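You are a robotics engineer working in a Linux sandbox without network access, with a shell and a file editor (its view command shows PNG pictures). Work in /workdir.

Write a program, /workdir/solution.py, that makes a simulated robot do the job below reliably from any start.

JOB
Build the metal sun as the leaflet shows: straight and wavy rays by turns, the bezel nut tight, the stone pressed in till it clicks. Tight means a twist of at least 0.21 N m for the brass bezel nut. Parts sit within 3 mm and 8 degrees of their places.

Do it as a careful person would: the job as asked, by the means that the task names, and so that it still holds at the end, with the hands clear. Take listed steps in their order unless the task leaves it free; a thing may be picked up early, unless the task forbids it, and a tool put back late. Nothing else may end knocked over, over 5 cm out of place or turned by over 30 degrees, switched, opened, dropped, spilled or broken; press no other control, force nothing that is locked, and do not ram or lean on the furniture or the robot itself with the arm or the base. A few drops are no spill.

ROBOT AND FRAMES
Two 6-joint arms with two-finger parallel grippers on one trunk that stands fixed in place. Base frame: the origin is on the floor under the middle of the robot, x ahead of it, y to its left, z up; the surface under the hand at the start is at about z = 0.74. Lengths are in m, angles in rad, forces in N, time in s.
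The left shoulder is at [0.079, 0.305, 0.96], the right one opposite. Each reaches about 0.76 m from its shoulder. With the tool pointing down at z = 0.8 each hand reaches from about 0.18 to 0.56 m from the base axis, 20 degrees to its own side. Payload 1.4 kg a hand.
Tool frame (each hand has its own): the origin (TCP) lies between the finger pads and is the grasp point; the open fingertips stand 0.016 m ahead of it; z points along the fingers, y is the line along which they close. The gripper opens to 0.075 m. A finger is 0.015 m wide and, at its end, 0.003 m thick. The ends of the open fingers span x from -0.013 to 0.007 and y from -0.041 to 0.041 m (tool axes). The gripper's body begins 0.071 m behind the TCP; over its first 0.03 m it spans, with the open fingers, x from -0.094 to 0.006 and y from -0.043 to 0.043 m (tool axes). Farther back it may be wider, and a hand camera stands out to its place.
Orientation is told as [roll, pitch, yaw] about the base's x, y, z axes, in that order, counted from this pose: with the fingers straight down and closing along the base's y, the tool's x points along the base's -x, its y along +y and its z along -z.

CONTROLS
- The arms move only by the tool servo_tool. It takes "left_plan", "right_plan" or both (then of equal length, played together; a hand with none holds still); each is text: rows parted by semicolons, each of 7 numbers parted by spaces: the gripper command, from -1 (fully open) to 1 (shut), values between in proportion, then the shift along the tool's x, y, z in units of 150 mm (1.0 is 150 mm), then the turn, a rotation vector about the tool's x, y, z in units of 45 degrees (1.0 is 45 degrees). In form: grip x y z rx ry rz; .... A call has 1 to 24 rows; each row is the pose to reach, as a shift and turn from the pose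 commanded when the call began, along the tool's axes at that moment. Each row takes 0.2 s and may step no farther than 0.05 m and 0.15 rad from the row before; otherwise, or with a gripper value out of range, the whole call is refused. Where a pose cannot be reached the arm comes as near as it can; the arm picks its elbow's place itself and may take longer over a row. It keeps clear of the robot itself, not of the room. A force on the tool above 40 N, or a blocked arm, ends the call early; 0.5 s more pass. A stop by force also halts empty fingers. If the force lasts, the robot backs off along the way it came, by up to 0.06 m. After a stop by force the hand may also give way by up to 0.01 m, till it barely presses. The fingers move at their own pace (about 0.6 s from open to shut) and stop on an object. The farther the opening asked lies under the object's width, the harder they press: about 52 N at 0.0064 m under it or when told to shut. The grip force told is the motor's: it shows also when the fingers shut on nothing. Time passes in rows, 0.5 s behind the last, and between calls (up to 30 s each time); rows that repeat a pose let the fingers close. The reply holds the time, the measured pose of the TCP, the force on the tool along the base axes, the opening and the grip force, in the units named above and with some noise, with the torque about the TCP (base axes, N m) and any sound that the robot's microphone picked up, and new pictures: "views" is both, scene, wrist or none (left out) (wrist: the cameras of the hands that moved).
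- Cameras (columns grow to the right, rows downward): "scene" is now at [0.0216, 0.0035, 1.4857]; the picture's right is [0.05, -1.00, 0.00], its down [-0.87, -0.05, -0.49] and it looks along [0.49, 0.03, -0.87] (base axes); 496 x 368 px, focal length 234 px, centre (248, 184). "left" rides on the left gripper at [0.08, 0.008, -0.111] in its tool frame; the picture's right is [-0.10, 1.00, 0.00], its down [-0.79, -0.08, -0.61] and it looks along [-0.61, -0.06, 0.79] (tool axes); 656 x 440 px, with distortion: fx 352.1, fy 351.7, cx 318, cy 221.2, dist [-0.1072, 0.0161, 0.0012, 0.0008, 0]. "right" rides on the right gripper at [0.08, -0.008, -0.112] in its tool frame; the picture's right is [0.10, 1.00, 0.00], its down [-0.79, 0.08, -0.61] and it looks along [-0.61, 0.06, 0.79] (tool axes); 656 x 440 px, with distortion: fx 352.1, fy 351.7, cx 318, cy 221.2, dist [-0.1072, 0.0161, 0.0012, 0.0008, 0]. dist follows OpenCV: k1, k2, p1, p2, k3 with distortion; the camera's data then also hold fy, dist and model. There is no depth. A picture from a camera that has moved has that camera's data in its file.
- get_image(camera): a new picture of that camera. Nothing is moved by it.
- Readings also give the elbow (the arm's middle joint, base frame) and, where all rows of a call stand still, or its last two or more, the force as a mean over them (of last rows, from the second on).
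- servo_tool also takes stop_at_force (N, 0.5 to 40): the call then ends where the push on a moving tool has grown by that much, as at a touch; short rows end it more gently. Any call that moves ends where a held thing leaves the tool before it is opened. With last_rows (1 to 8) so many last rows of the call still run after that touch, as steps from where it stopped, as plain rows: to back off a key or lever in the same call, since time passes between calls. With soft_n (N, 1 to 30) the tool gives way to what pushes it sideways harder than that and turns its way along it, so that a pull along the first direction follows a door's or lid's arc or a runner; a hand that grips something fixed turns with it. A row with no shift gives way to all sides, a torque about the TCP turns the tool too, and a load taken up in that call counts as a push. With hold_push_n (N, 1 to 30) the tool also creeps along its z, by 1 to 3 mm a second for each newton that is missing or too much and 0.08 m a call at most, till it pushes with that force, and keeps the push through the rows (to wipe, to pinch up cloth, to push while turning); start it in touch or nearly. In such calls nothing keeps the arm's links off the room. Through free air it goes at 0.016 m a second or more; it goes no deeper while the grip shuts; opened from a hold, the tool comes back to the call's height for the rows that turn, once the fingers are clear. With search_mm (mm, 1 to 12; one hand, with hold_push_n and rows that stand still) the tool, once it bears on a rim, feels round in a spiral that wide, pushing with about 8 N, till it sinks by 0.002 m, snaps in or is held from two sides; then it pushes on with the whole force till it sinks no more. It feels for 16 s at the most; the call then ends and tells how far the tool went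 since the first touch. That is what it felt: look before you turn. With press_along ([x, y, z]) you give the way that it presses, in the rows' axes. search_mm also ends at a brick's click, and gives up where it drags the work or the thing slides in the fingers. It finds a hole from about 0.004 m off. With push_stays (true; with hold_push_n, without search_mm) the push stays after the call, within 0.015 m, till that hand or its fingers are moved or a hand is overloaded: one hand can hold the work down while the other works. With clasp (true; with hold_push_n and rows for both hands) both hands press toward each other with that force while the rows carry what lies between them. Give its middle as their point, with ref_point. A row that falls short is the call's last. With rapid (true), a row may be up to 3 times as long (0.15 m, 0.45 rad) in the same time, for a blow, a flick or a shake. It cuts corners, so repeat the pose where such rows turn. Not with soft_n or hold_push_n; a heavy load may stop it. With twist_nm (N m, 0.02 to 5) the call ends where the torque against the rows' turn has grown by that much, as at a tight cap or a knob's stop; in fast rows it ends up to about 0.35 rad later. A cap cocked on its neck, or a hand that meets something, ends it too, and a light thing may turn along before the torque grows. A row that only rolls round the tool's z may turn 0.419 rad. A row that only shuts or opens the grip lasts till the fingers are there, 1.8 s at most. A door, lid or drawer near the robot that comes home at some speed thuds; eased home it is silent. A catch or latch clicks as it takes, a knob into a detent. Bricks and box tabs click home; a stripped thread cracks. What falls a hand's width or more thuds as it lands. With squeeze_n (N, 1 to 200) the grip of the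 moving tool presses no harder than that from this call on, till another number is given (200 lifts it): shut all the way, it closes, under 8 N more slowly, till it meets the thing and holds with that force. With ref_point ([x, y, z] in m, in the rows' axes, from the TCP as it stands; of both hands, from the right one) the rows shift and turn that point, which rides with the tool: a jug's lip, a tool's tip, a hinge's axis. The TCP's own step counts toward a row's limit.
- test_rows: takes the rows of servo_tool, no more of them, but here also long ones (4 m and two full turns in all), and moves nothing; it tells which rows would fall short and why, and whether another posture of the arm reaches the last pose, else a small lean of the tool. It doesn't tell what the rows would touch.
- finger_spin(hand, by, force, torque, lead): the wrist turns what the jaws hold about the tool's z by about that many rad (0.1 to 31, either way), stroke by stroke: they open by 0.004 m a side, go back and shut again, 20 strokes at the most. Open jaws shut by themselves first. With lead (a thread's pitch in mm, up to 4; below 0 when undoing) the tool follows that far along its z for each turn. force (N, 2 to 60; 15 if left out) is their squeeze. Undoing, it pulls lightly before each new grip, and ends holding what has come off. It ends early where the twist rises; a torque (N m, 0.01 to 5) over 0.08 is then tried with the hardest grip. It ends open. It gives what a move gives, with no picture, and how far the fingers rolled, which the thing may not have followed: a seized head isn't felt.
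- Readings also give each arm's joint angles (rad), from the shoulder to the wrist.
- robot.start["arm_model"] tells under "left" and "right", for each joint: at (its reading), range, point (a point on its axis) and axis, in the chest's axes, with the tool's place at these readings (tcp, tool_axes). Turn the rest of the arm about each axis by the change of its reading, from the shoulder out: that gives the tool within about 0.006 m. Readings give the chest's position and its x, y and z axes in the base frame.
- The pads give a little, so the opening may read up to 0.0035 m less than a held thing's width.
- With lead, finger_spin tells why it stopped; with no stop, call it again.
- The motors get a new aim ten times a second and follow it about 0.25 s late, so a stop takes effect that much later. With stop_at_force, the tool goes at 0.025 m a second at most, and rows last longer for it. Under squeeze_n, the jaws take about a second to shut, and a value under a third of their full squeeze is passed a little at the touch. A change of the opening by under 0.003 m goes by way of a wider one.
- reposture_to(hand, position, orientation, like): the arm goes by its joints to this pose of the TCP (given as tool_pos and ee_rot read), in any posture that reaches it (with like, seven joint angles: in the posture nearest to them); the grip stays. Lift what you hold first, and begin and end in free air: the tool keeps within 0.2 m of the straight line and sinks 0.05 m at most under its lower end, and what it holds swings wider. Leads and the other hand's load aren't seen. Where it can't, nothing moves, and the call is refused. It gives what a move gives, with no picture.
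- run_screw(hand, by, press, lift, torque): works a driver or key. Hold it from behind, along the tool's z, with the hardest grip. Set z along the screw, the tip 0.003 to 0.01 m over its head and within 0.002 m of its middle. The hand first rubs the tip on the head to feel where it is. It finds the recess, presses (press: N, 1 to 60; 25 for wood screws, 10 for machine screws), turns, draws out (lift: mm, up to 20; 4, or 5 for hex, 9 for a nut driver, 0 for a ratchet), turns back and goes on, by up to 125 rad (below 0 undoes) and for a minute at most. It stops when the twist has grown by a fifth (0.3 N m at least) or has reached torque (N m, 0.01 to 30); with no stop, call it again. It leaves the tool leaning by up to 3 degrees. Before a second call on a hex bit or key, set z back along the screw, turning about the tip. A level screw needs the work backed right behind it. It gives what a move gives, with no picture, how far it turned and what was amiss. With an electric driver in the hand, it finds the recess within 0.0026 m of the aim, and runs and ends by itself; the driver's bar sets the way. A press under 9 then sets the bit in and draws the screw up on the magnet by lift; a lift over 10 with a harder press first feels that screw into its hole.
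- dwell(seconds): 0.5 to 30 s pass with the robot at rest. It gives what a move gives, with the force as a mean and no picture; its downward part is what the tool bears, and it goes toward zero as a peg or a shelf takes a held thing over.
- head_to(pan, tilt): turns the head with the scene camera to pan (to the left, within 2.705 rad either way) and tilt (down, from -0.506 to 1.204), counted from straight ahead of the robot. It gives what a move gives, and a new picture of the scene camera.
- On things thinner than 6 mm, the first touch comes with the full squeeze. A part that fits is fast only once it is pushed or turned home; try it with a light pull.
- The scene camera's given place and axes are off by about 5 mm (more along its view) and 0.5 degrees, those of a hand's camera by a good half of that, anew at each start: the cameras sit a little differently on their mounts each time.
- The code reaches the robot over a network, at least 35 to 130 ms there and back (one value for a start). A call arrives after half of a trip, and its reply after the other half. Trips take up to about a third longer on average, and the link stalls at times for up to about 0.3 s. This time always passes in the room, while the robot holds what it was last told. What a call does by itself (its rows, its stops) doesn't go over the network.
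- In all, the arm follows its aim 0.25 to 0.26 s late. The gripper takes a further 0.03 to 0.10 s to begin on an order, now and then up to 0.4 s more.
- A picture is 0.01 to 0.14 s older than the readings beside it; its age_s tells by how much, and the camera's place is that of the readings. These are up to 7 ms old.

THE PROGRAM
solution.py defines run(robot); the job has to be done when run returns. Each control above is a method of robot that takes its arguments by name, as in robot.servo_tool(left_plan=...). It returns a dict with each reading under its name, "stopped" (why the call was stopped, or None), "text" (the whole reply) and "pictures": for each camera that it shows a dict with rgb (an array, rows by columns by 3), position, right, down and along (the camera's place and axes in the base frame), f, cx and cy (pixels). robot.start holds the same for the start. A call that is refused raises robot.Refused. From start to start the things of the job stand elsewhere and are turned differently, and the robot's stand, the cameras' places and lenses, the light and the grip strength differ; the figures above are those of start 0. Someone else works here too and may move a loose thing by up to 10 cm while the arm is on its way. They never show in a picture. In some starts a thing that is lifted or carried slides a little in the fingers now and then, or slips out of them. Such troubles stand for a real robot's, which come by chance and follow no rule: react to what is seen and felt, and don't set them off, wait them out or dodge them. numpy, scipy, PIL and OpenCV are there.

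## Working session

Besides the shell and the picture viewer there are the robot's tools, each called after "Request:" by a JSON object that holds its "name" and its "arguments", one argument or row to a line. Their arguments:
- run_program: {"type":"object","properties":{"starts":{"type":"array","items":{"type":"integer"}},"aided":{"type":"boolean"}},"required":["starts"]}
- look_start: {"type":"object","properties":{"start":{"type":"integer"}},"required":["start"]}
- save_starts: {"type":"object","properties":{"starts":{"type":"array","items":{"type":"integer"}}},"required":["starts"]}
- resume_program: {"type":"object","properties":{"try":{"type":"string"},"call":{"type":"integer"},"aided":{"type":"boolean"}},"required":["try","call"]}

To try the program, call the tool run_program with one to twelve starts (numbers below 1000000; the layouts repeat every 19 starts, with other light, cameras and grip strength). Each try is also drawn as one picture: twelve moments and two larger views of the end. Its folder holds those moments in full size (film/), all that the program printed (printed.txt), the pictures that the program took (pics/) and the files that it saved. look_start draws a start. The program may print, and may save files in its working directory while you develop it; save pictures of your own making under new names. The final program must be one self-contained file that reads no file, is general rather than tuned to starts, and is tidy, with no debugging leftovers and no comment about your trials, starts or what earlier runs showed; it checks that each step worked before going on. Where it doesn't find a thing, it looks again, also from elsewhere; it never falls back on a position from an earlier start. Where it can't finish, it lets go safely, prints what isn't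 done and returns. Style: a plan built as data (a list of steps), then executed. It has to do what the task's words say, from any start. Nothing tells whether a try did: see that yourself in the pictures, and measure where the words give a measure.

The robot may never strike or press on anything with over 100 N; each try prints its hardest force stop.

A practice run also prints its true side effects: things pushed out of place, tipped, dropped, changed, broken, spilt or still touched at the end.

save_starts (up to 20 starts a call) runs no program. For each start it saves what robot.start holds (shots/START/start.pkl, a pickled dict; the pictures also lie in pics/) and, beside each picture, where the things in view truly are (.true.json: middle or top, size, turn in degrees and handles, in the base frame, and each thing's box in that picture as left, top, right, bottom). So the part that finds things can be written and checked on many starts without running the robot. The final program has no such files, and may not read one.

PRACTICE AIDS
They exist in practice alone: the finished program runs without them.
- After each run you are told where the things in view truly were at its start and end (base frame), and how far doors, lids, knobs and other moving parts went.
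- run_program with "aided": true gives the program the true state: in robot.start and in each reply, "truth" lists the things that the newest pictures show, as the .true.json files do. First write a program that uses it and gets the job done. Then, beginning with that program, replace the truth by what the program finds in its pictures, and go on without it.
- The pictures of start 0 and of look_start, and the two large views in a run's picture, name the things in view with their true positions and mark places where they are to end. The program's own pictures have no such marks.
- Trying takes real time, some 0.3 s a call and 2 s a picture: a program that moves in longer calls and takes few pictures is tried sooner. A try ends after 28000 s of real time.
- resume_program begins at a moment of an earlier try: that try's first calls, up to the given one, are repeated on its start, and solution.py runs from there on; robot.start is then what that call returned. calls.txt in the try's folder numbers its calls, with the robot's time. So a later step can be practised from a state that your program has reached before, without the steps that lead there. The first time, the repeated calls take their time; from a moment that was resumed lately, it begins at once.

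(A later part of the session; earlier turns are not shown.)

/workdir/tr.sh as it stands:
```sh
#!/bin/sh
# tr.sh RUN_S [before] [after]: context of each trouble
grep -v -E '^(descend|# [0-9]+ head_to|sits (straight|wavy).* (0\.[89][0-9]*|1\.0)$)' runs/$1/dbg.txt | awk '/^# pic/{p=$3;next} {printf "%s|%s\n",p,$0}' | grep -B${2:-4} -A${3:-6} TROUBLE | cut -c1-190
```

Request:
{"name": "run_program", "arguments": {
  "starts": [20,21,23,26,29,31,35,19,30,27,33,25],
  "aided": true
}}

```text
start 20: the program ran to its end; ended at 2061 s after 1114 calls; force stops 0; side effects: none; picture: runs/023_start20/film.png
truly, at the start (base frame, m): sun hub middle [0.452, -0.028, 0.754], turned 58.0 degrees; straight brass ray middle [0.543, 0.252, 0.745], turned -95.0 degrees; wavy copper ray middle [0.624, -0.157, 0.745], turned -68.0 degrees; straight brass ray middle [0.507, -0.261, 0.745], turned -90.0 degrees; wavy copper ray middle [0.419, 0.079, 0.745], turned -13.0 degrees; straight brass ray middle [0.602, 0.214, 0.745], turned 107.0 degrees; wavy copper ray middle [0.425, -0.347, 0.745], turned -154.0 degrees; straight brass ray middle [0.634, -0.041, 0.745], turned -56.0 degrees; wavy copper ray middle [0.692, 0.15, 0.745], turned 103.0 degrees; straight brass ray middle [0.586, 0.073, 0.745], turned 1.0 degrees; wavy copper ray middle [0.524, -0.129, 0.745], turned 5.0 degrees; copper face plate middle [0.421, 0.32, 0.747], turned -13.0 degrees; brass bezel nut middle [0.509, -0.409, 0.748], turned 141.0 degrees; turquoise centre stone middle [0.681, -0.306, 0.748], turned 167.0 degrees; polish tin middle [0.52, 0.675, 0.748], turned -98.0 degrees
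truly, at the end (base frame, m): sun hub middle [0.492, -0.343, 0.754], turned 6.0 degrees; straight brass ray middle [0.524, -0.41, 0.745], turned -63.0 degrees; wavy copper ray middle [0.545, -0.293, 0.745], turned 43.0 degrees; straight brass ray middle [0.568, -0.334, 0.745], turned 7.0 degrees; wavy copper ray middle [0.48, -0.411, 0.745], turned -100.0 degrees; straight brass ray middle [0.438, -0.394, 0.745], turned -136.0 degrees; wavy copper ray middle [0.462, -0.278, 0.745], turned 115.0 degrees; straight brass ray middle [0.508, -0.267, 0.745], turned 78.0 degrees; wavy copper ray middle [0.555, -0.376, 0.745], turned -28.0 degrees; straight brass ray middle [0.427, -0.306, 0.745], turned 152.0 degrees; wavy copper ray middle [0.423, -0.352, 0.745], turned -172.0 degrees; copper face plate middle [0.493, -0.342, 0.755], turned 47.0 degrees; brass bezel nut middle [0.492, -0.343, 0.769], turned 93.0 degrees; turquoise centre stone middle [0.492, -0.343, 0.781], turned 140.0 degrees
Trouble (set the hub where it can be worked on): the wavy ray isn't where it should be.
Trouble (put a wavy ray into pocket 4): the wavy ray doesn't go into its place.
The sun is built: the nut is tightened with 0.34 N m, and the stone has clicked.

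start 21: the program ran to its end; ended at 1421 s after 655 calls; force stops 0; side effects: none; picture: runs/023_start21/film.png
truly, at the start (base frame, m): sun hub middle [0.439, 0.04, 0.754], turned 52.0 degrees; straight brass ray middle [0.309, 0.098, 0.745], turned -35.0 degrees; wavy copper ray middle [0.483, -0.088, 0.745], turned 9.0 degrees; straight brass ray middle [0.32, -0.083, 0.745], turned -142.0 degrees; wavy copper ray middle [0.408, 0.176, 0.745], turned -166.0 degrees; straight brass ray middle [0.575, 0.264, 0.745], turned -35.0 degrees; wavy copper ray middle [0.356, -0.168, 0.745], turned 157.0 degrees; straight brass ray middle [0.589, -0.007, 0.745], turned -176.0 degrees; wavy copper ray middle [0.586, 0.084, 0.745], turned -116.0 degrees; straight brass ray middle [0.494, 0.247, 0.745], turned 81.0 degrees; wavy copper ray middle [0.567, -0.085, 0.745], turned -65.0 degrees; copper face plate middle [0.37, 0.293, 0.747], turned -72.0 degrees; brass bezel nut middle [0.405, -0.325, 0.748], turned -18.0 degrees; turquoise centre stone middle [0.455, -0.294, 0.748], turned -88.0 degrees
truly, at the end (base frame, m): sun hub middle [0.393, 0.367, 0.754], turned 112.0 degrees; straight brass ray middle [0.423, 0.297, 0.745], turned -66.0 degrees; wavy copper ray middle [0.455, 0.331, 0.745], turned -31.0 degrees; straight brass ray middle [0.329, 0.406, 0.745], turned 150.0 degrees; wavy copper ray middle [0.324, 0.36, 0.745], turned -174.0 degrees; straight brass ray middle [0.337, 0.318, 0.745], turned -138.0 degrees; wavy copper ray middle [0.378, 0.299, 0.745], turned -102.0 degrees; straight brass ray middle [0.47, 0.373, 0.745], turned 5.0 degrees; wavy copper ray middle [0.365, 0.432, 0.745], turned 113.0 degrees; straight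 brass ray middle [0.411, 0.441, 0.745], turned 77.0 degrees; wavy copper ray middle [0.446, 0.414, 0.745], turned 42.0 degrees; copper face plate middle [0.394, 0.367, 0.755], turned 150.0 degrees; brass bezel nut middle [0.393, 0.367, 0.769], turned 38.0 degrees; turquoise centre stone middle [0.393, 0.367, 0.781], turned 170.0 degrees; polish tin middle [0.42, 0.725, 0.748], turned -98.0 degrees
truly, parts that move: teal mailer lid flap turns from 90 (shut) to 0 (open) degrees: -0 at the start, -0 to -0 on the way, -0 at the end
The sun is built: the nut is tightened with 0.35 N m, and the stone has clicked.

start 23: the program ran to its end; ended at 1469 s after 679 calls; force stops 0; side effects: none; picture: runs/023_start23/film.png
truly, at the start (base frame, m): sun hub middle [0.462, -0.072, 0.754], turned 88.0 degrees; straight brass ray middle [0.34, -0.061, 0.745], turned -156.0 degrees; wavy copper ray middle [0.559, -0.166, 0.745], turned 72.0 degrees; straight brass ray middle [0.34, -0.283, 0.745], turned 41.0 degrees; wavy copper ray middle [0.408, 0.048, 0.745], turned 151.0 degrees; straight brass ray middle [0.428, 0.172, 0.745], turned 89.0 degrees; wavy copper ray middle [0.313, -0.194, 0.745], turned 158.0 degrees; straight brass ray middle [0.618, -0.097, 0.745], turned 4.0 degrees; wavy copper ray middle [0.623, 0.023, 0.745], turned 101.0 degrees; straight brass ray middle [0.518, 0.04, 0.745], turned 66.0 degrees; wavy copper ray middle [0.471, -0.187, 0.745], turned -129.0 degrees; copper face plate middle [0.461, 0.334, 0.747], turned -111.0 degrees; brass bezel nut middle [0.469, -0.435, 0.748], turned -102.0 degrees; turquoise centre stone middle [0.606, -0.405, 0.748], turned -131.0 degrees; polish tin middle [0.42, 0.625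, 0.748], turned -98.0 degrees; teal mailer lid flap middle [0.45, 0.733, 0.741], turned to -0.0 degrees (shut 90.0, open 0.0)
truly, at the end (base frame, m): sun hub middle [0.43, -0.396, 0.754], turned 12.0 degrees; straight brass ray middle [0.437, -0.32, 0.745], turned 85.0 degrees; wavy copper ray middle [0.424, -0.466, 0.745], turned -94.0 degrees; straight brass ray middle [0.504, -0.38, 0.745], turned 13.0 degrees; wavy copper ray middle [0.477, -0.342, 0.745], turned 48.0 degrees; straight brass ray middle [0.468, -0.46, 0.745], turned -58.0 degrees; wavy copper ray middle [0.362, -0.412, 0.745], turned -166.0 degrees; straight brass ray middle [0.361, -0.367, 0.745], turned 158.0 degrees; wavy copper ray middle [0.494, -0.423, 0.745], turned -22.0 degrees; straight brass ray middle [0.38, -0.452, 0.745], turned -130.0 degrees; wavy copper ray middle [0.393, -0.335, 0.745], turned 121.0 degrees; copper face plate middle [0.43, -0.396, 0.755], turned 169.0 degrees; brass bezel nut middle [0.43, -0.396, 0.769], turned -164.0 degrees; turquoise centre stone middle [0.43, -0.396, 0.781], turned -140.0 degrees; polish tin middle [0.42, 0.625, 0.748], turned -98.0 degrees
truly, parts that move: teal mailer lid flap turns from 90 (shut) to 0 (open) degrees: -0 at the start, -0 to -0 on the way, -0 at the end
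The sun is built: the nut is tightened with 0.34 N m, and the stone has clicked.

start 26: the program ran to its end; ended at 1650 s after 775 calls; force stops 0; side effects: none; picture: runs/023_start26/film.png
truly, at the start (base frame, m): sun hub middle [0.547, 0.078, 0.754], turned 77.0 degrees; straight brass ray middle [0.417, 0.173, 0.745], turned -79.0 degrees; wavy copper ray middle [0.634, -0.165, 0.745], turned 132.0 degrees; straight brass ray middle [0.536, -0.036, 0.745], turned 24.0 degrees; wavy copper ray middle [0.428, 0.277, 0.745], turned -30.0 degrees; straight brass ray middle [0.504, 0.184, 0.745], turned -1.0 degrees; wavy copper ray middle [0.42, -0.036, 0.745], turned -158.0 degrees; straight brass ray middle [0.655, -0.092, 0.745], turned -165.0 degrees; wavy copper ray middle [0.685, 0.256, 0.745], turned 30.0 degrees; straight brass ray middle [0.564, 0.295, 0.745], turned -98.0 degrees; wavy copper ray middle [0.525, -0.15, 0.745], turned -74.0 degrees; copper face plate middle [0.494, 0.42, 0.747], turned -109.0 degrees; brass bezel nut middle [0.447, -0.144, 0.748], turned -84.0 degrees; turquoise centre stone middle [0.655, -0.281, 0.748], turned 61.0 degrees
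truly, at the end (base frame, m): sun hub middle [0.489, -0.306, 0.754], turned -20.0 degrees; straight brass ray middle [0.536, -0.245, 0.745], turned 53.0 degrees; wavy copper ray middle [0.557, -0.285, 0.745], turned 17.0 degrees; straight brass ray middle [0.489, -0.381, 0.745], turned -89.0 degrees; wavy copper ray middle [0.422, -0.284, 0.745], turned 162.0 degrees; straight brass ray middle [0.446, -0.244, 0.745], turned 125.0 degrees; wavy copper ray middle [0.49, -0.235, 0.745], turned 89.0 degrees; straight brass ray middle [0.561, -0.331, 0.745], turned -18.0 degrees; wavy copper ray middle [0.448, -0.363, 0.745], turned -126.0 degrees; straight brass ray middle [0.418, -0.328, 0.745], turned -163.0 degrees; wavy copper ray middle [0.531, -0.364, 0.745], turned -54.0 degrees; copper face plate middle [0.49, -0.306, 0.755], turned -23.0 degrees; brass bezel nut middle [0.489, -0.306, 0.769], turned 178.0 degrees; turquoise centre stone middle [0.489, -0.306, 0.781], turned -120.0 degrees
Trouble (put a straight ray into pocket 3): the straight ray isn't where it should be.
The sun is built: the nut is tightened with 0.35 N m, and the stone has clicked.

start 29: the program ran to its end; ended at 1708 s after 791 calls; force stops 2, the hardest at 40 N; side effects: none; picture: runs/023_start29/film.png
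truly, at the start (base frame, m): sun hub middle [0.597, 0.027, 0.754], turned 102.0 degrees; straight brass ray middle [0.362, 0.295, 0.745], turned 52.0 degrees; wavy copper ray middle [0.587, -0.155, 0.745], turned -75.0 degrees; straight brass ray middle [0.432, -0.201, 0.745], turned -97.0 degrees; wavy copper ray middle [0.486, 0.117, 0.745], turned 22.0 degrees; straight brass ray middle [0.611, 0.242, 0.745], turned 57.0 degrees; wavy copper ray middle [0.347, -0.065, 0.745], turned 138.0 degrees; straight brass ray middle [0.606, -0.268, 0.745], turned 138.0 degrees; wavy copper ray middle [0.609, 0.148, 0.745], turned 140.0 degrees; straight brass ray middle [0.463, 0.278, 0.745], turned -1.0 degrees; wavy copper ray middle [0.513, -0.117, 0.745], turned -70.0 degrees; copper face plate middle [0.59, 0.469, 0.747], turned 53.0 degrees; brass bezel nut middle [0.491, -0.326, 0.748], turned 50.0 degrees; turquoise centre stone middle [0.494, -0.237, 0.748], turned -89.0 degrees; polish tin middle [0.47, 0.725, 0.748], turned -98.0 degrees
truly, at the end (base frame, m): sun hub middle [0.413, -0.377, 0.754], turned 4.0 degrees; straight brass ray middle [0.396, -0.45, 0.745], turned -102.0 degrees; wavy copper ray middle [0.429, -0.307, 0.745], turned 77.0 degrees; straight brass ray middle [0.478, -0.416, 0.745], turned -30.0 degrees; wavy copper ray middle [0.361, -0.424, 0.745], turned -138.0 degrees; straight brass ray middle [0.384, -0.307, 0.745], turned 113.0 degrees; wavy copper ray middle [0.352, -0.342, 0.745], turned 150.0 degrees; straight brass ray middle [0.471, -0.327, 0.745], turned 41.0 degrees; wavy copper ray middle [0.442, -0.441, 0.745], turned -65.0 degrees; straight brass ray middle [0.338, -0.384, 0.745], turned -174.0 degrees; wavy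 copper ray middle [0.483, -0.37, 0.745], turned 6.0 degrees; copper face plate middle [0.414, -0.378, 0.755], turned -68.0 degrees; brass bezel nut middle [0.413, -0.377, 0.769], turned -24.0 degrees; turquoise centre stone middle [0.413, -0.377, 0.781], turned -104.0 degrees
truly, parts that move: teal mailer lid flap turns from 90 (shut) to 0 (open) degrees: -0 at the start, -0 to -0 on the way, -0 at the end
Trouble (put a straight ray into pocket 5): the left arm was stopped in row 10 (left hand): the force on the tool passed its limit at 40 N (the readings are from after the stop); the commanded pose is now the measured one.
Trouble (put a straight ray into pocket 5): the left arm was stopped in row 14 (left hand): the force on the tool passed its limit at 40 N (the readings are from after the stop); the commanded pose is now the measured one.
Trouble (put the face plate on): the fingers didn't close on the face plate.
The sun is built: the nut is tightened with 0.34 N m, and the stone has clicked.

start 31: the program ran to its end; ended at 1481 s after 680 calls; force stops 0; side effects: none; picture: runs/023_start31/film.png
truly, at the start (base frame, m): sun hub middle [0.592, 0.14, 0.754], turned -70.0 degrees; straight brass ray middle [0.405, 0.345, 0.745], turned -30.0 degrees; wavy copper ray middle [0.654, -0.035, 0.745], turned -76.0 degrees; straight brass ray middle [0.479, 0.015, 0.745], turned -6.0 degrees; wavy copper ray middle [0.467, 0.158, 0.745], turned 142.0 degrees; straight brass ray middle [0.564, 0.278, 0.745], turned -138.0 degrees; wavy copper ray middle [0.383, -0.133, 0.745], turned -64.0 degrees; straight brass ray middle [0.637, -0.154, 0.745], turned -157.0 degrees; wavy copper ray middle [0.644, 0.363, 0.745], turned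 -75.0 degrees; straight brass ray middle [0.537, 0.376, 0.745], turned 104.0 degrees; wavy copper ray middle [0.391, -0.006, 0.745], turned -76.0 degrees; copper face plate middle [0.459, 0.585, 0.747], turned -96.0 degrees; brass bezel nut middle [0.364, -0.228, 0.748], turned -113.0 degrees; polish tin middle [0.47, 0.825, 0.748], turned -98.0 degrees
truly, at the end (base frame, m): sun hub middle [0.433, 0.163, 0.754], turned -115.0 degrees; straight brass ray middle [0.51, 0.154, 0.745], turned -6.0 degrees; wavy copper ray middle [0.487, 0.115, 0.745], turned -42.0 degrees; straight brass ray middle [0.369, 0.125, 0.745], turned -148.0 degrees; wavy copper ray middle [0.418, 0.232, 0.745], turned 103.0 degrees; straight brass ray middle [0.465, 0.232, 0.745], turned 66.0 degrees; wavy copper ray middle [0.406, 0.098, 0.745], turned -112.0 degrees; straight brass ray middle [0.449, 0.088, 0.745], turned -78.0 degrees; wavy copper ray middle [0.364, 0.169, 0.745], turned 176.0 degrees; straight brass ray middle [0.377, 0.213, 0.745], turned 140.0 degrees; wavy copper ray middle [0.495, 0.199, 0.745], turned 30.0 degrees; copper face plate middle [0.434, 0.163, 0.755], turned 38.0 degrees; brass bezel nut middle [0.433, 0.163, 0.769], turned -87.0 degrees; turquoise centre stone middle [0.433, 0.163, 0.781], turned -118.0 degrees
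truly, parts that move: teal mailer lid flap turns from 90 (shut) to 0 (open) degrees: -0 at the start, -0 to -0 on the way, -0 at the end
Trouble (start the bezel nut on the stud): the bezel nut has slipped out of the fingers.
The sun is built: the nut is tightened with 0.35 N m, and the stone has clicked.

start 35: the program ran to its end; ended at 1485 s after 673 calls; force stops 0; side effects: none; picture: runs/023_start35/film.png
truly, at the start (base frame, m): sun hub middle [0.525, 0.133, 0.754], turned 24.0 degrees; straight brass ray middle [0.305, 0.363, 0.745], turned 62.0 degrees; wavy copper ray middle [0.508, 0.016, 0.745], turned -109.0 degrees; straight brass ray middle [0.343, -0.106, 0.745], turned -88.0 degrees; wavy copper ray middle [0.342, 0.241, 0.745], turned -13.0 degrees; straight brass ray middle [0.475, 0.277, 0.745], turned 112.0 degrees; wavy copper ray middle [0.307, 0.02, 0.745], turned 80.0 degrees; straight brass ray middle [0.529, -0.242, 0.745], turned 30.0 degrees; wavy copper ray middle [0.562, 0.312, 0.745], turned -136.0 degrees; straight brass ray middle [0.382, 0.349, 0.745], turned 60.0 degrees; wavy copper ray middle [0.457, -0.107, 0.745], turned -66.0 degrees; copper face plate middle [0.353, 0.489, 0.747], turned -15.0 degrees; brass bezel nut middle [0.386, -0.379, 0.748], turned 9.0 degrees; turquoise centre stone middle [0.345, -0.209, 0.748], turned -79.0 degrees; polish tin middle [0.37, 0.775, 0.748], turned -98.0 degrees
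truly, at the end (base frame, m): sun hub middle [0.379, 0.169, 0.754], turned -153.0 degrees; straight brass ray middle [0.392, 0.094, 0.745], turned -80.0 degrees; wavy copper ray middle [0.43, 0.119, 0.745], turned -44.0 degrees; straight brass ray middle [0.413, 0.237, 0.745], turned 64.0 degrees; wavy copper ray middle [0.349, 0.105, 0.745], turned -115.0 degrees; straight brass ray middle [0.455, 0.157, 0.745], turned -8.0 degrees; wavy copper ray middle [0.366, 0.238, 0.745], turned 101.0 degrees; straight brass ray middle [0.325, 0.22, 0.745], turned 137.0 degrees; wavy copper ray middle [0.309, 0.177, 0.745], turned 173.0 degrees; straight brass ray middle [0.313, 0.133, 0.745], turned -150.0 degrees; wavy copper ray middle [0.442, 0.202, 0.745], turned 28.0 degrees; copper face plate middle [0.378, 0.169, 0.755], turned 155.0 degrees; brass bezel nut middle [0.379, 0.169, 0.769], turned -111.0 degrees; turquoise centre stone middle [0.379, 0.169, 0.781], turned 19.0 degrees
truly, parts that move: teal mailer lid flap turns from 90 (shut) to 0 (open) degrees: -0 at the start, -0 to -0 on the way, -0 at the end
Trouble (put a wavy ray into pocket 6): the wavy ray has slipped out of the fingers.
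Trouble (put the face plate on): the face plate has slipped out of the fingers.
The sun is built: the nut is tightened with 0.34 N m, and the stone has clicked.

start 19: the program ran to its end; ended at 1315 s after 624 calls; force stops 0; side effects: none; picture: runs/023_start19/film.png
truly, at the start (base frame, m): sun hub middle [0.376, -0.014, 0.754], turned -94.0 degrees; straight brass ray middle [0.403, 0.302, 0.745], turned 90.0 degrees; wavy copper ray middle [0.457, -0.265, 0.745], turned -83.0 degrees; straight brass ray middle [0.385, -0.243, 0.745], turned -91.0 degrees; wavy copper ray middle [0.41, 0.126, 0.745], turned -173.0 degrees; straight brass ray middle [0.57, -0.011, 0.745], turned -114.0 degrees; wavy copper ray middle [0.306, -0.234, 0.745], turned -67.0 degrees; straight brass ray middle [0.61, -0.128, 0.745], turned -112.0 degrees; wavy copper ray middle [0.585, 0.107, 0.745], turned 6.0 degrees; straight brass ray middle [0.454, -0.023, 0.745], turned -88.0 degrees; wavy copper ray middle [0.379, -0.143, 0.745], turned 29.0 degrees; copper face plate middle [0.467, 0.47, 0.747], turned 27.0 degrees; brass bezel nut middle [0.447, -0.344, 0.748], turned -73.0 degrees; turquoise centre stone middle [0.395, -0.454, 0.748], turned 55.0 degrees; polish tin middle [0.42, 0.675, 0.748], turned -98.0 degrees
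truly, at the end (base frame, m): straight brass ray middle [0.481, -0.061, 0.745], turned 11.0 degrees; wavy copper ray middle [0.338, -0.089, 0.745], turned -168.0 degrees; straight brass ray middle [0.417, 0.002, 0.745], turned 82.0 degrees; wavy copper ray middle [0.47, -0.103, 0.745], turned -24.0 degrees; straight brass ray middle [0.356, -0.13, 0.745], turned -132.0 degrees; wavy copper ray middle [0.372, -0.012, 0.745], turned 119.0 degrees; straight brass ray middle [0.443, -0.14, 0.745], turned -60.0 degrees; wavy copper ray middle [0.456, -0.022, 0.745], turned 46.0 degrees; straight brass ray middle [0.338, -0.043, 0.745], turned 156.0 degrees; wavy copper ray middle [0.399, -0.144, 0.745], turned -96.0 degrees; copper face plate middle [0.406, -0.075, 0.755], turned -107.0 degrees; turquoise centre stone middle [0.406, -0.075, 0.781], turned -96.0 degrees; polish tin middle [0.42, 0.675, 0.748], turned -98.0 degrees
truly, parts that move: teal mailer lid flap turns from 90 (shut) to 0 (open) degrees: -0 at the start, -0 to -0 on the way, -0 at the end
The sun is built: the nut is tightened with 0.30 N m, and the stone has clicked.

start 30: the program ran to its end; ended at 1560 s after 715 calls; force stops 1, the hardest at 40 N; side effects: none; picture: runs/023_start30/film.png
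truly, at the start (base frame, m): sun hub middle [0.436, -0.035, 0.754], turned -37.0 degrees; straight brass ray middle [0.283, 0.008, 0.745], turned -6.0 degrees; wavy copper ray middle [0.426, -0.325, 0.745], turned -179.0 degrees; straight brass ray middle [0.275, -0.279, 0.745], turned 13.0 degrees; wavy copper ray middle [0.418, 0.235, 0.745], turned 81.0 degrees; straight brass ray middle [0.399, 0.092, 0.745], turned -7.0 degrees; wavy copper ray middle [0.303, -0.149, 0.745], turned 41.0 degrees; straight brass ray middle [0.546, -0.3, 0.745], turned 93.0 degrees; wavy copper ray middle [0.531, 0.231, 0.745], turned 84.0 degrees; straight brass ray middle [0.313, 0.097, 0.745], turned 82.0 degrees; wavy copper ray middle [0.475, -0.177, 0.745], turned 73.0 degrees; copper face plate middle [0.341, 0.393, 0.747], turned 139.0 degrees; brass bezel nut middle [0.294, -0.364, 0.748], turned -173.0 degrees; turquoise centre stone middle [0.409, -0.268, 0.748], turned -74.0 degrees; polish tin middle [0.37, 0.675, 0.748], turned -98.0 degrees
truly, at the end (base frame, m): straight brass ray middle [0.414, -0.115, 0.745], turned 13.0 degrees; wavy copper ray middle [0.271, -0.147, 0.745], turned -167.0 degrees; straight brass ray middle [0.271, -0.1, 0.745], turned 156.0 degrees; wavy copper ray middle [0.335, -0.201, 0.745], turned -94.0 degrees; straight brass ray middle [0.379, -0.195, 0.745], turned -58.0 degrees; wavy copper ray middle [0.304, -0.069, 0.745], turned 120.0 degrees; straight brass ray middle [0.291, -0.187, 0.745], turned -131.0 degrees; wavy copper ray middle [0.405, -0.158, 0.745], turned -22.0 degrees; straight brass ray middle [0.349, -0.054, 0.745], turned 84.0 degrees; wavy copper ray middle [0.388, -0.077, 0.745], turned 49.0 degrees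; copper face plate middle [0.341, -0.131, 0.755], turned -5.0 degrees; brass bezel nut middle [0.341, -0.131, 0.769], turned 123.0 degrees; turquoise centre stone middle [0.341, -0.131, 0.781], turned -101.0 degrees; polish tin middle [0.37, 0.675, 0.748], turned -98.0 degrees
truly, parts that move: teal mailer lid flap turns from 90 (shut) to 0 (open) degrees: -0 at the start, -0 to -0 on the way, -0 at the end
Trouble (put a straight ray into pocket 5): the fingers didn't close on the straight ray.
Trouble (put a straight ray into pocket 5): the fingers didn't close on the straight ray.
Trouble (put a straight ray into pocket 7): not seated: straight ray.
Trouble (put a straight ray into pocket 9): the straight ray isn't seen between the fingers.
Trouble (put a wavy ray into pocket 2): the fingers didn't close on the wavy ray.
Trouble (start the bezel nut on the stud): the right arm was stopped in row 1 (right hand): the force on the tool passed its limit at 40 N (the readings are from after the stop); the commanded pose is now the measured one.
Trouble (set the stone on the bezel): the fingers didn't close on the stone.
The sun is built: the nut is tightened with 0.34 N m, and the stone has clicked.

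start 27: the program ran to its end; ended at 2210 s after 926 calls; force stops 0; side effects: none; picture: runs/023_start27/film.png
truly, at the start (base frame, m): sun hub middle [0.419, 0.101, 0.754], turned -171.0 degrees; straight brass ray middle [0.377, 0.363, 0.745], turned -16.0 degrees; wavy copper ray middle [0.61, -0.097, 0.745], turned -73.0 degrees; straight brass ray middle [0.427, -0.032, 0.745], turned 89.0 degrees; wavy copper ray middle [0.428, 0.261, 0.745], turned -66.0 degrees; straight brass ray middle [0.533, 0.37, 0.745], turned 87.0 degrees; wavy copper ray middle [0.313, -0.133, 0.745], turned -112.0 degrees; straight brass ray middle [0.585, 0.033, 0.745], turned -33.0 degrees; wavy copper ray middle [0.56, 0.212, 0.745], turned -151.0 degrees; straight brass ray middle [0.472, 0.408, 0.745], turned -83.0 degrees; wavy copper ray middle [0.514, 0.05, 0.745], turned -88.0 degrees; copper face plate middle [0.724, 0.453, 0.747], turned -142.0 degrees; brass bezel nut middle [0.384, -0.118, 0.748], turned -2.0 degrees; turquoise centre stone middle [0.438, -0.287, 0.748], turned -143.0 degrees
truly, at the end (base frame, m): sun hub middle [0.438, 0.213, 0.754], turned -164.0 degrees; straight brass ray middle [0.436, 0.138, 0.745], turned -90.0 degrees; wavy copper ray middle [0.439, 0.284, 0.745], turned 88.0 degrees; straight brass ray middle [0.485, 0.273, 0.745], turned 52.0 degrees; wavy copper ray middle [0.396, 0.156, 0.745], turned -126.0 degrees; straight brass ray middle [0.395, 0.275, 0.745], turned 126.0 degrees; wavy copper ray middle [0.506, 0.233, 0.745], turned 16.0 degrees; straight brass ray middle [0.509, 0.188, 0.745], turned -18.0 degrees; wavy copper ray middle [0.371, 0.235, 0.745], turned 162.0 degrees; straight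 brass ray middle [0.366, 0.191, 0.745], turned -162.0 degrees; wavy copper ray middle [0.479, 0.156, 0.745], turned -54.0 degrees; copper face plate middle [0.437, 0.212, 0.755], turned -150.0 degrees; brass bezel nut middle [0.438, 0.213, 0.769], turned 136.0 degrees; turquoise centre stone middle [0.443, -0.281, 0.748], turned -142.0 degrees
truly, parts that move: teal mailer lid flap turns from 90 (shut) to 0 (open) degrees: -0 at the start, -0 to -0 on the way, -0 at the end
Trouble (set the hub where it can be worked on): the straight ray has been moved.
Trouble (put a straight ray into pocket 9): the fingers didn't close on the straight ray.
Trouble (put a straight ray into pocket 9): the fingers didn't close on the straight ray.
Trouble (put a straight ray into pocket 9): the fingers didn't close on the straight ray.
Trouble (put a straight ray into pocket 9): the fingers didn't close on the straight ray.
Trouble (put a straight ray into pocket 9): the fingers didn't close on the straight ray.
Trouble (set the stone on the bezel): the fingers didn't close on the stone.
Trouble (set the stone on the bezel): the fingers didn't close on the stone.
Trouble (set the stone on the bezel): the fingers didn't close on the stone.
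Trouble (set the stone on the bezel): the fingers didn't close on the stone.
Trouble (set the stone on the bezel): the fingers didn't close on the stone.
Trouble (set the stone on the bezel): the fingers didn't close on the stone.
Trouble (set the stone on the bezel): the fingers didn't close on the stone.
Trouble (set the stone on the bezel): the fingers didn't close on the stone.
Trouble (set the stone on the bezel): the fingers didn't close on the stone.
Trouble (set the stone on the bezel): the fingers didn't close on the stone.
Trouble (set the stone on the bezel): the fingers didn't close on the stone.
Trouble (set the stone on the bezel): the fingers didn't close on the stone.
Trouble (set the stone on the bezel): the fingers didn't close on the stone.
Trouble (set the stone on the bezel): the fingers didn't close on the stone.
Not done: set the stone on the bezel; press the stone in till it clicks; look the finished sun over.

start 33: the program ran to its end; ended at 2228 s after 1008 calls; force stops 0; side effects: none; picture: runs/023_start33/film.png
truly, at the start (base frame, m): sun hub middle [0.551, 0.164, 0.754], turned -120.0 degrees; straight brass ray middle [0.436, 0.437, 0.745], turned 16.0 degrees; wavy copper ray middle [0.644, -0.068, 0.745], turned -105.0 degrees; straight brass ray middle [0.431, -0.026, 0.745], turned 161.0 degrees; wavy copper ray middle [0.441, 0.344, 0.745], turned 115.0 degrees; straight brass ray middle [0.647, 0.43, 0.745], turned -121.0 degrees; wavy copper ray middle [0.424, 0.113, 0.745], turned -138.0 degrees; straight brass ray middle [0.632, 0.037, 0.745], turned 105.0 degrees; wavy copper ray middle [0.688, 0.207, 0.745], turned 92.0 degrees; straight brass ray middle [0.556, 0.332, 0.745], turned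 47.0 degrees; wavy copper ray middle [0.456, 0.039, 0.745], turned -165.0 degrees; copper face plate middle [0.533, 0.577, 0.747], turned 60.0 degrees; brass bezel nut middle [0.422, -0.206, 0.748], turned -135.0 degrees; turquoise centre stone middle [0.691, -0.191, 0.748], turned -125.0 degrees
truly, at the end (base frame, m): sun hub middle [0.497, 0.292, 0.754], turned -98.0 degrees; straight brass ray middle [0.507, 0.368, 0.745], turned 82.0 degrees; wavy copper ray middle [0.545, 0.344, 0.745], turned 47.0 degrees; straight brass ray middle [0.533, 0.226, 0.745], turned -60.0 degrees; wavy copper ray middle [0.462, 0.354, 0.745], turned 119.0 degrees; straight brass ray middle [0.571, 0.306, 0.745], turned 11.0 degrees; wavy copper ray middle [0.428, 0.278, 0.745], turned -168.0 degrees; straight brass ray middle [0.445, 0.237, 0.745], turned -132.0 degrees; wavy copper ray middle [0.489, 0.222, 0.745], turned -96.0 degrees; straight brass ray middle [0.429, 0.324, 0.745], turned 156.0 degrees; wavy copper ray middle [0.561, 0.262, 0.745], turned -25.0 degrees; copper face plate middle [0.497, 0.292, 0.755], turned 11.0 degrees; brass bezel nut middle [0.497, 0.292, 0.769], turned -126.0 degrees; turquoise centre stone middle [0.497, 0.292, 0.781], turned 97.0 degrees
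truly, parts that move: teal mailer lid flap turns from 90 (shut) to 0 (open) degrees: -0 at the start, -0 to -0 on the way, -0 at the end
Trouble (put a straight ray into pocket 5): the straight ray doesn't go into its place.
Trouble (put a straight ray into pocket 5): the straight ray has slipped out of the fingers.
Trouble (put a straight ray into pocket 5): the straight ray has slipped out of the fingers.
Trouble (put a straight ray into pocket 5): the left arm was stopped in row 2 (left hand): the held thing left the tool; the commanded pose is now the measured one.
Trouble (put a straight ray into pocket 5): the straight ray isn't where it should be.
Trouble (put a straight ray into pocket 5): the fingers didn't close on the straight ray.
The sun is built: the nut is tightened with 0.32 N m, and the stone has clicked.

start 25: the program ran to its end; ended at 1879 s after 866 calls; force stops 0; side effects: none; picture: runs/023_start25/film.png
truly, at the start (base frame, m): sun hub middle [0.448, 0.051, 0.754], turned 13.0 degrees; straight brass ray middle [0.327, 0.045, 0.745], turned 9.0 degrees; wavy copper ray middle [0.573, -0.062, 0.745], turned -80.0 degrees; straight brass ray middle [0.404, -0.104, 0.745], turned 90.0 degrees; wavy copper ray middle [0.406, 0.302, 0.745], turned 79.0 degrees; straight brass ray middle [0.53, 0.243, 0.745], turned 163.0 degrees; wavy copper ray middle [0.311, -0.096, 0.745], turned -141.0 degrees; straight brass ray middle [0.59, -0.163, 0.745], turned 69.0 degrees; wavy copper ray middle [0.549, 0.341, 0.745], turned 75.0 degrees; straight brass ray middle [0.332, 0.15, 0.745], turned 53.0 degrees; wavy copper ray middle [0.449, -0.167, 0.745], turned -89.0 degrees; copper face plate middle [0.442, 0.434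, 0.747], turned 95.0 degrees; brass bezel nut middle [0.429, -0.264, 0.748], turned -74.0 degrees; turquoise centre stone middle [0.431, -0.377, 0.748], turned 148.0 degrees
truly, at the end (base frame, m): sun hub middle [0.479, 0.113, 0.754], turned 23.0 degrees; straight brass ray middle [0.441, 0.048, 0.745], turned -119.0 degrees; wavy copper ray middle [0.487, 0.043, 0.745], turned -83.0 degrees; straight brass ray middle [0.529, 0.056, 0.745], turned -48.0 degrees; wavy copper ray middle [0.432, 0.165, 0.745], turned 133.0 degrees; straight brass ray middle [0.406, 0.129, 0.745], turned 169.0 degrees; wavy copper ray middle [0.415, 0.084, 0.745], turned -155.0 degrees; straight brass ray middle [0.549, 0.143, 0.745], turned 23.0 degrees; wavy copper ray middle [0.515, 0.175, 0.745], turned 59.0 degrees; straight brass ray middle [0.472, 0.189, 0.745], turned 96.0 degrees; wavy copper ray middle [0.549, 0.098, 0.745], turned -12.0 degrees; copper face plate middle [0.479, 0.112, 0.755], turned -150.0 degrees; brass bezel nut middle [0.479, 0.113, 0.769], turned 164.0 degrees; turquoise centre stone middle [0.479, 0.113, 0.781], turned -170.0 degrees; polish tin middle [0.42, 0.725, 0.748], turned -98.0 degrees
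truly, parts that move: teal mailer lid flap turns from 90 (shut) to 0 (open) degrees: -0 at the start, -0 to -0 on the way, -0 at the end
Trouble (put a wavy ray into pocket 4): the wavy ray isn't where it should be.
Trouble (start the bezel nut on the stud): the bezel nut has slipped out of the fingers.
The sun is built: the nut is tightened with 0.35 N m, and the stone has clicked.
```

```bash
cd /workdir; sh tr.sh 023_start27 7 1 | head -120
```

```text
44|rake l plate [756. 457. 757.] [639. 465. 757.] 54.99999999999999
51|measure l plate [696.9 455.3 740.2   0.1  -0.    0. ] 0.88
51|site left [0.456 0.22 ]
53|measure l wavy [429.3 284.3 739.3   0.    0.  -65.3] 0.92
53|take l wavy 0 0.0 0.02 0.0195
65|measure l wavy [386.  459.1 740.4   0.   -0.   80.6] 0.92
65|survey 14 [ 5.  -6.7] ['straight']
65|TROUBLE the straight ray has been moved
65|===== set the hub where it can be worked on 67
--
246|astray? wavy 25 0.37 [461.  14. 751.] 172 | 19 0.32 [452.  11. 753.] 92 | 11 0.21 [461.   8. 760.] 87 | 9 0.27 [458.   1. 752.] 87
251|astray? wavy 399 0.93 [478.  42. 742.] 0 | 397 0.93 [479.  42. 742.] 0 | 73 0.56 [443. -52. 742.] 1 | 72 0.50 [444. -53. 741.] 4
251|ADOPT wavy [478.1  41.8 741.5   0.2   0.1 -73.8] 0  
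253|measure l straight [446.  -54.7 742.3   0.    0.   89.2] 0.96
258|measure r straight [432.  -59.8 739.5  -0.   -0.1  88. ] 0.84
260|measure r straight [435.1 -61.  739.2   0.1  -0.1  88.9] 0.85
260|take r straight 12 0.0 0.018 0.0
260|TROUBLE the fingers didn't close on the straight ray
260|===== put a straight ray into pocket 9 262
260|survey 10 [  2.2 -12. ] ['straight']
272|astray? straight 
276|astray? straight 230 0.72 [435. -49. 735.] 3 | 229 0.68 [435. -56. 737.] 11 | 119 0.60 [434. -49. 747.] 176 | 119 0.59 [434. -49. 747.] 176
276|ADOPT straight [435.5 -49.4 735.2   1.3  -3.3  89.8] 3  
278|measure r straight [433.1 -56.9 739.9   0.   -0.1  89.4] 0.87
278|take r straight 0 0.0 0.018 0.0
278|TROUBLE the fingers didn't close on the straight ray
278|===== put a straight ray into pocket 9 281
278|survey 10 [  2.  -11.9] ['straight']
290|astray? straight 
294|astray? straight 345 0.86 [434. -50. 738.] 3 | 208 0.72 [434. -51. 738.] 2 | 181 0.70 [433. -54. 746.] 176 | 168 0.66 [433. -54. 746.] 177
294|ADOPT straight [433.9 -50.1 738.1   0.   -4.2  89.6] 4  
296|measure r straight [433.5 -58.3 739.5   0.1  -0.1  89.3] 0.86
296|take r straight 12 0.0 0.018 0.0
296|TROUBLE the fingers didn't close on the straight ray
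296|===== put a straight ray into pocket 9 299
296|survey 10 [  1.8 -12.2] ['straight']
309|astray? straight 3 0.12 [ 324. -129.  740.] 4 | 3 0.14 [ 324. -133.  753.] 167 | 3 0.13 [ 326. -126.  747.] 165
313|astray? straight 399 0.93 [433. -51. 739.] 3 | 263 0.78 [432. -53. 737.] 2 | 206 0.69 [432. -53. 744.] 176 | 199 0.69 [432. -53. 744.] 177
313|ADOPT straight [433.3 -50.8 738.6  -0.1  -3.6  89.4] 3  
315|measure r straight [434.7 -62.  739.    0.   -0.1  88.9] 0.8
315|take r straight 24 0.0 0.018 0.0
315|TROUBLE the fingers didn't close on the straight ray
315|===== put a straight ray into pocket 9 319
315|survey 10 [  1.7 -12.2] ['straight']
329|astray? straight 3 0.14 [ 319. -146.  764.] 151
333|astray? straight 246 0.76 [435. -50. 735.] 2 | 208 0.65 [435. -57. 737.] 9 | 176 0.60 [435. -51. 742.] 176 | 176 0.60 [435. -51. 742.] 176
333|ADOPT straight [435.5 -50.4 735.4   0.8  -2.2  89.3] 2  
335|measure r straight [432.3 -57.2 739.4   0.   -0.1  89.2] 0.9
335|take r straight 0 0.0 0.018 0.0
335|TROUBLE the fingers didn't close on the straight ray
335|===== put a straight ray into pocket 9 337
--
755|sun [ 1.1 -1.5 -0.2 -0.3 -0.1  0.2] 0.92 3669
755|sits plate [ 0.   0.   0.9 -1.   0.3  0. ] 0.57
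755|sits nut [ 0.   0.   1.2 -0.4  0.9  0. ] 0.9
755|===== set the stone on the bezel 755
755|survey 2 [ 1.9 -7.5] []
759|measure r stone [ 442.1 -287.3  738.2   -0.1   -0.     0. ] 0.85
759|take r stone 0 0.0 0.026 0.0
759|TROUBLE the fingers didn't close on the stone
759|===== set the stone on the bezel 763
759|survey 2 [ 1.9 -7.5] ['stone']
771|astray? stone 148 0.95 [ 448. -288.  740.] 3 | 148 0.95 [ 448. -288.  740.] 3 | 147 0.94 [ 448. -288.  740.] 3 | 147 0.94 [ 448. -288.  740.] 3
771|ADOPT stone [ 447.6 -287.7  739.6   -2.    -3.2   -0. ] 4  
773|measure r stone [ 443.1 -286.3  738.9   -0.    -0.1    0. ] 0.9
773|take r stone 12 0.0 0.026 0.0
773|TROUBLE the fingers didn't close on the stone
773|===== set the stone on the bezel 775
773|survey 2 [ 1.9 -7.5] ['stone']
783|astray? stone 161 0.95 [ 448. -286.  740.] 4 | 161 0.95 [ 448. -286.  740.] 4 | 160 0.95 [ 448. -286.  740.] 4 | 160 0.95 [ 448. -286.  740.] 4
783|ADOPT stone [ 447.7 -286.5  739.8    0.7   -4.7 -100. ] 4  
785|measure r stone [ 445.7 -286.7  738.5   -0.    -0.1 -100.1] 0.88
785|take r stone 0 0.0 0.026 0.0
785|TROUBLE the fingers didn't close on the stone
785|===== set the stone on the bezel 787
785|survey 2 [ 1.9 -7.5] ['stone']
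795|astray? stone 157 0.95 [ 445. -287.  740.] 3 | 157 0.95 [ 445. -287.  740.] 3 | 156 0.95 [ 445. -287.  740.] 3 | 156 0.95 [ 445. -287.  740.] 3
795|ADOPT stone [ 445.  -286.7  739.7   -4.1   -0.6   79.9] 4  
797|measure r stone [ 440.9 -284.1  739.2   -0.1   -0.1   79.9] 0.92
797|take r stone 12 0.0 0.026 0.0
797|TROUBLE the fingers didn't close on the stone
797|===== set the stone on the bezel 799
797|survey 2 [ 1.9 -7.5] ['stone']
807|astray? stone 146 0.95 [ 445. -287.  740.] 4 | 146 0.95 [ 445. -287.  740.] 4 | 144 0.94 [ 445. -287.  740.] 4 | 144 0.94 [ 445. -287.  740.] 4
807|ADOPT stone [ 445.1 -287.2  739.8   -2.9   -3.    -0. ] 4  
809|measure r stone [ 439.8 -289.9  739.7    0.1   -0.     0. ] 0.89
809|take r stone 24 0.0 0.026 0.0
809|TROUBLE the fingers didn't close on the stone
809|===== set the stone on the bezel 812
809|survey 2 [ 1.9 -7.5] ['stone']
820|astray? stone 167 0.97 [ 445. -286.  740.] 3 | 167 0.97 [ 445. -286.  740.] 3 | 167 0.96 [ 445. -286.  740.] 3 | 167 0.96 [ 445. -286.  740.] 3
820|ADOPT stone [ 445.  -286.2  740.2   -0.7   -3.9  -60. ] 4  
822|measure r stone [ 443.7 -286.5  738.8   -0.    -0.   -60.1] 0.85
822|take r stone 0 0.0 0.026 0.0
822|TROUBLE the fingers didn't close on the stone
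822|===== set the stone on the bezel 824
822|survey 2 [ 1.9 -7.5] ['stone']
832|astray? stone 155 0.95 [ 445. -284.  740.] 4 | 155 0.95 [ 445. -284.  740.] 4 | 155 0.95 [ 445. -284.  740.] 4 | 154 0.95 [ 446. -285.  740.] 3
832|ADOPT stone [ 445.2 -283.6  740.4    1.7   -4.7 -119.9] 4  
834|measure r stone [ 442.3 -282.8  738.8    0.1   -0.1 -120. ] 0.87
834|take r stone 12 0.0 0.026 0.0
834|TROUBLE the fingers didn't close on the stone
834|===== set the stone on the bezel 836
834|survey 2 [ 1.9 -7.5] ['stone']
844|astray? stone 146 0.94 [ 447. -285.  740.] 3 | 146 0.94 [ 447. -285.  740.] 3 | 146 0.94 [ 447. -285.  740.] 3 | 146 0.94 [ 447. -285.  740.] 3
844|ADOPT stone [ 446.7 -285.3  740.3   -3.5   -1.6   59.9] 4  
846|measure r stone [ 439.1 -279.3  741.    -0.1   -0.1    0.1] 0.86
846|take r stone 24 0.0 0.026 0.0
846|TROUBLE the fingers didn't close on the stone
846|===== set the stone on the bezel 848
846|survey 2 [ 1.9 -7.5] ['stone']
856|astray? stone 165 0.95 [ 446. -286.  741.] 3 | 165 0.95 [ 446. -286.  741.] 3 | 165 0.95 [ 446. -286.  741.] 3 | 165 0.95 [ 446. -286.  741.] 3
856|ADOPT stone [ 446.4 -285.5  740.6    1.    -4.6 -120. ] 4  
858|measure r stone [ 444.5 -284.1  740.2    0.     0.  -120.1] 0.92
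858|take r stone 0 0.0 0.026 0.0
858|TROUBLE the fingers didn't close on the stone
858|===== set the stone on the bezel 860
858|survey 2 [ 1.9 -7.5] ['stone']
869|astray? stone 154 0.96 [ 446. -285.  740.] 3 | 154 0.96 [ 446. -285.  740.] 3 | 154 0.96 [ 446. -285.  740.] 3 | 154 0.96 [ 446. -285.  740.] 3
869|ADOPT stone [ 445.8 -285.4  739.9    3.3   -3.8 -160. ] 4  
```

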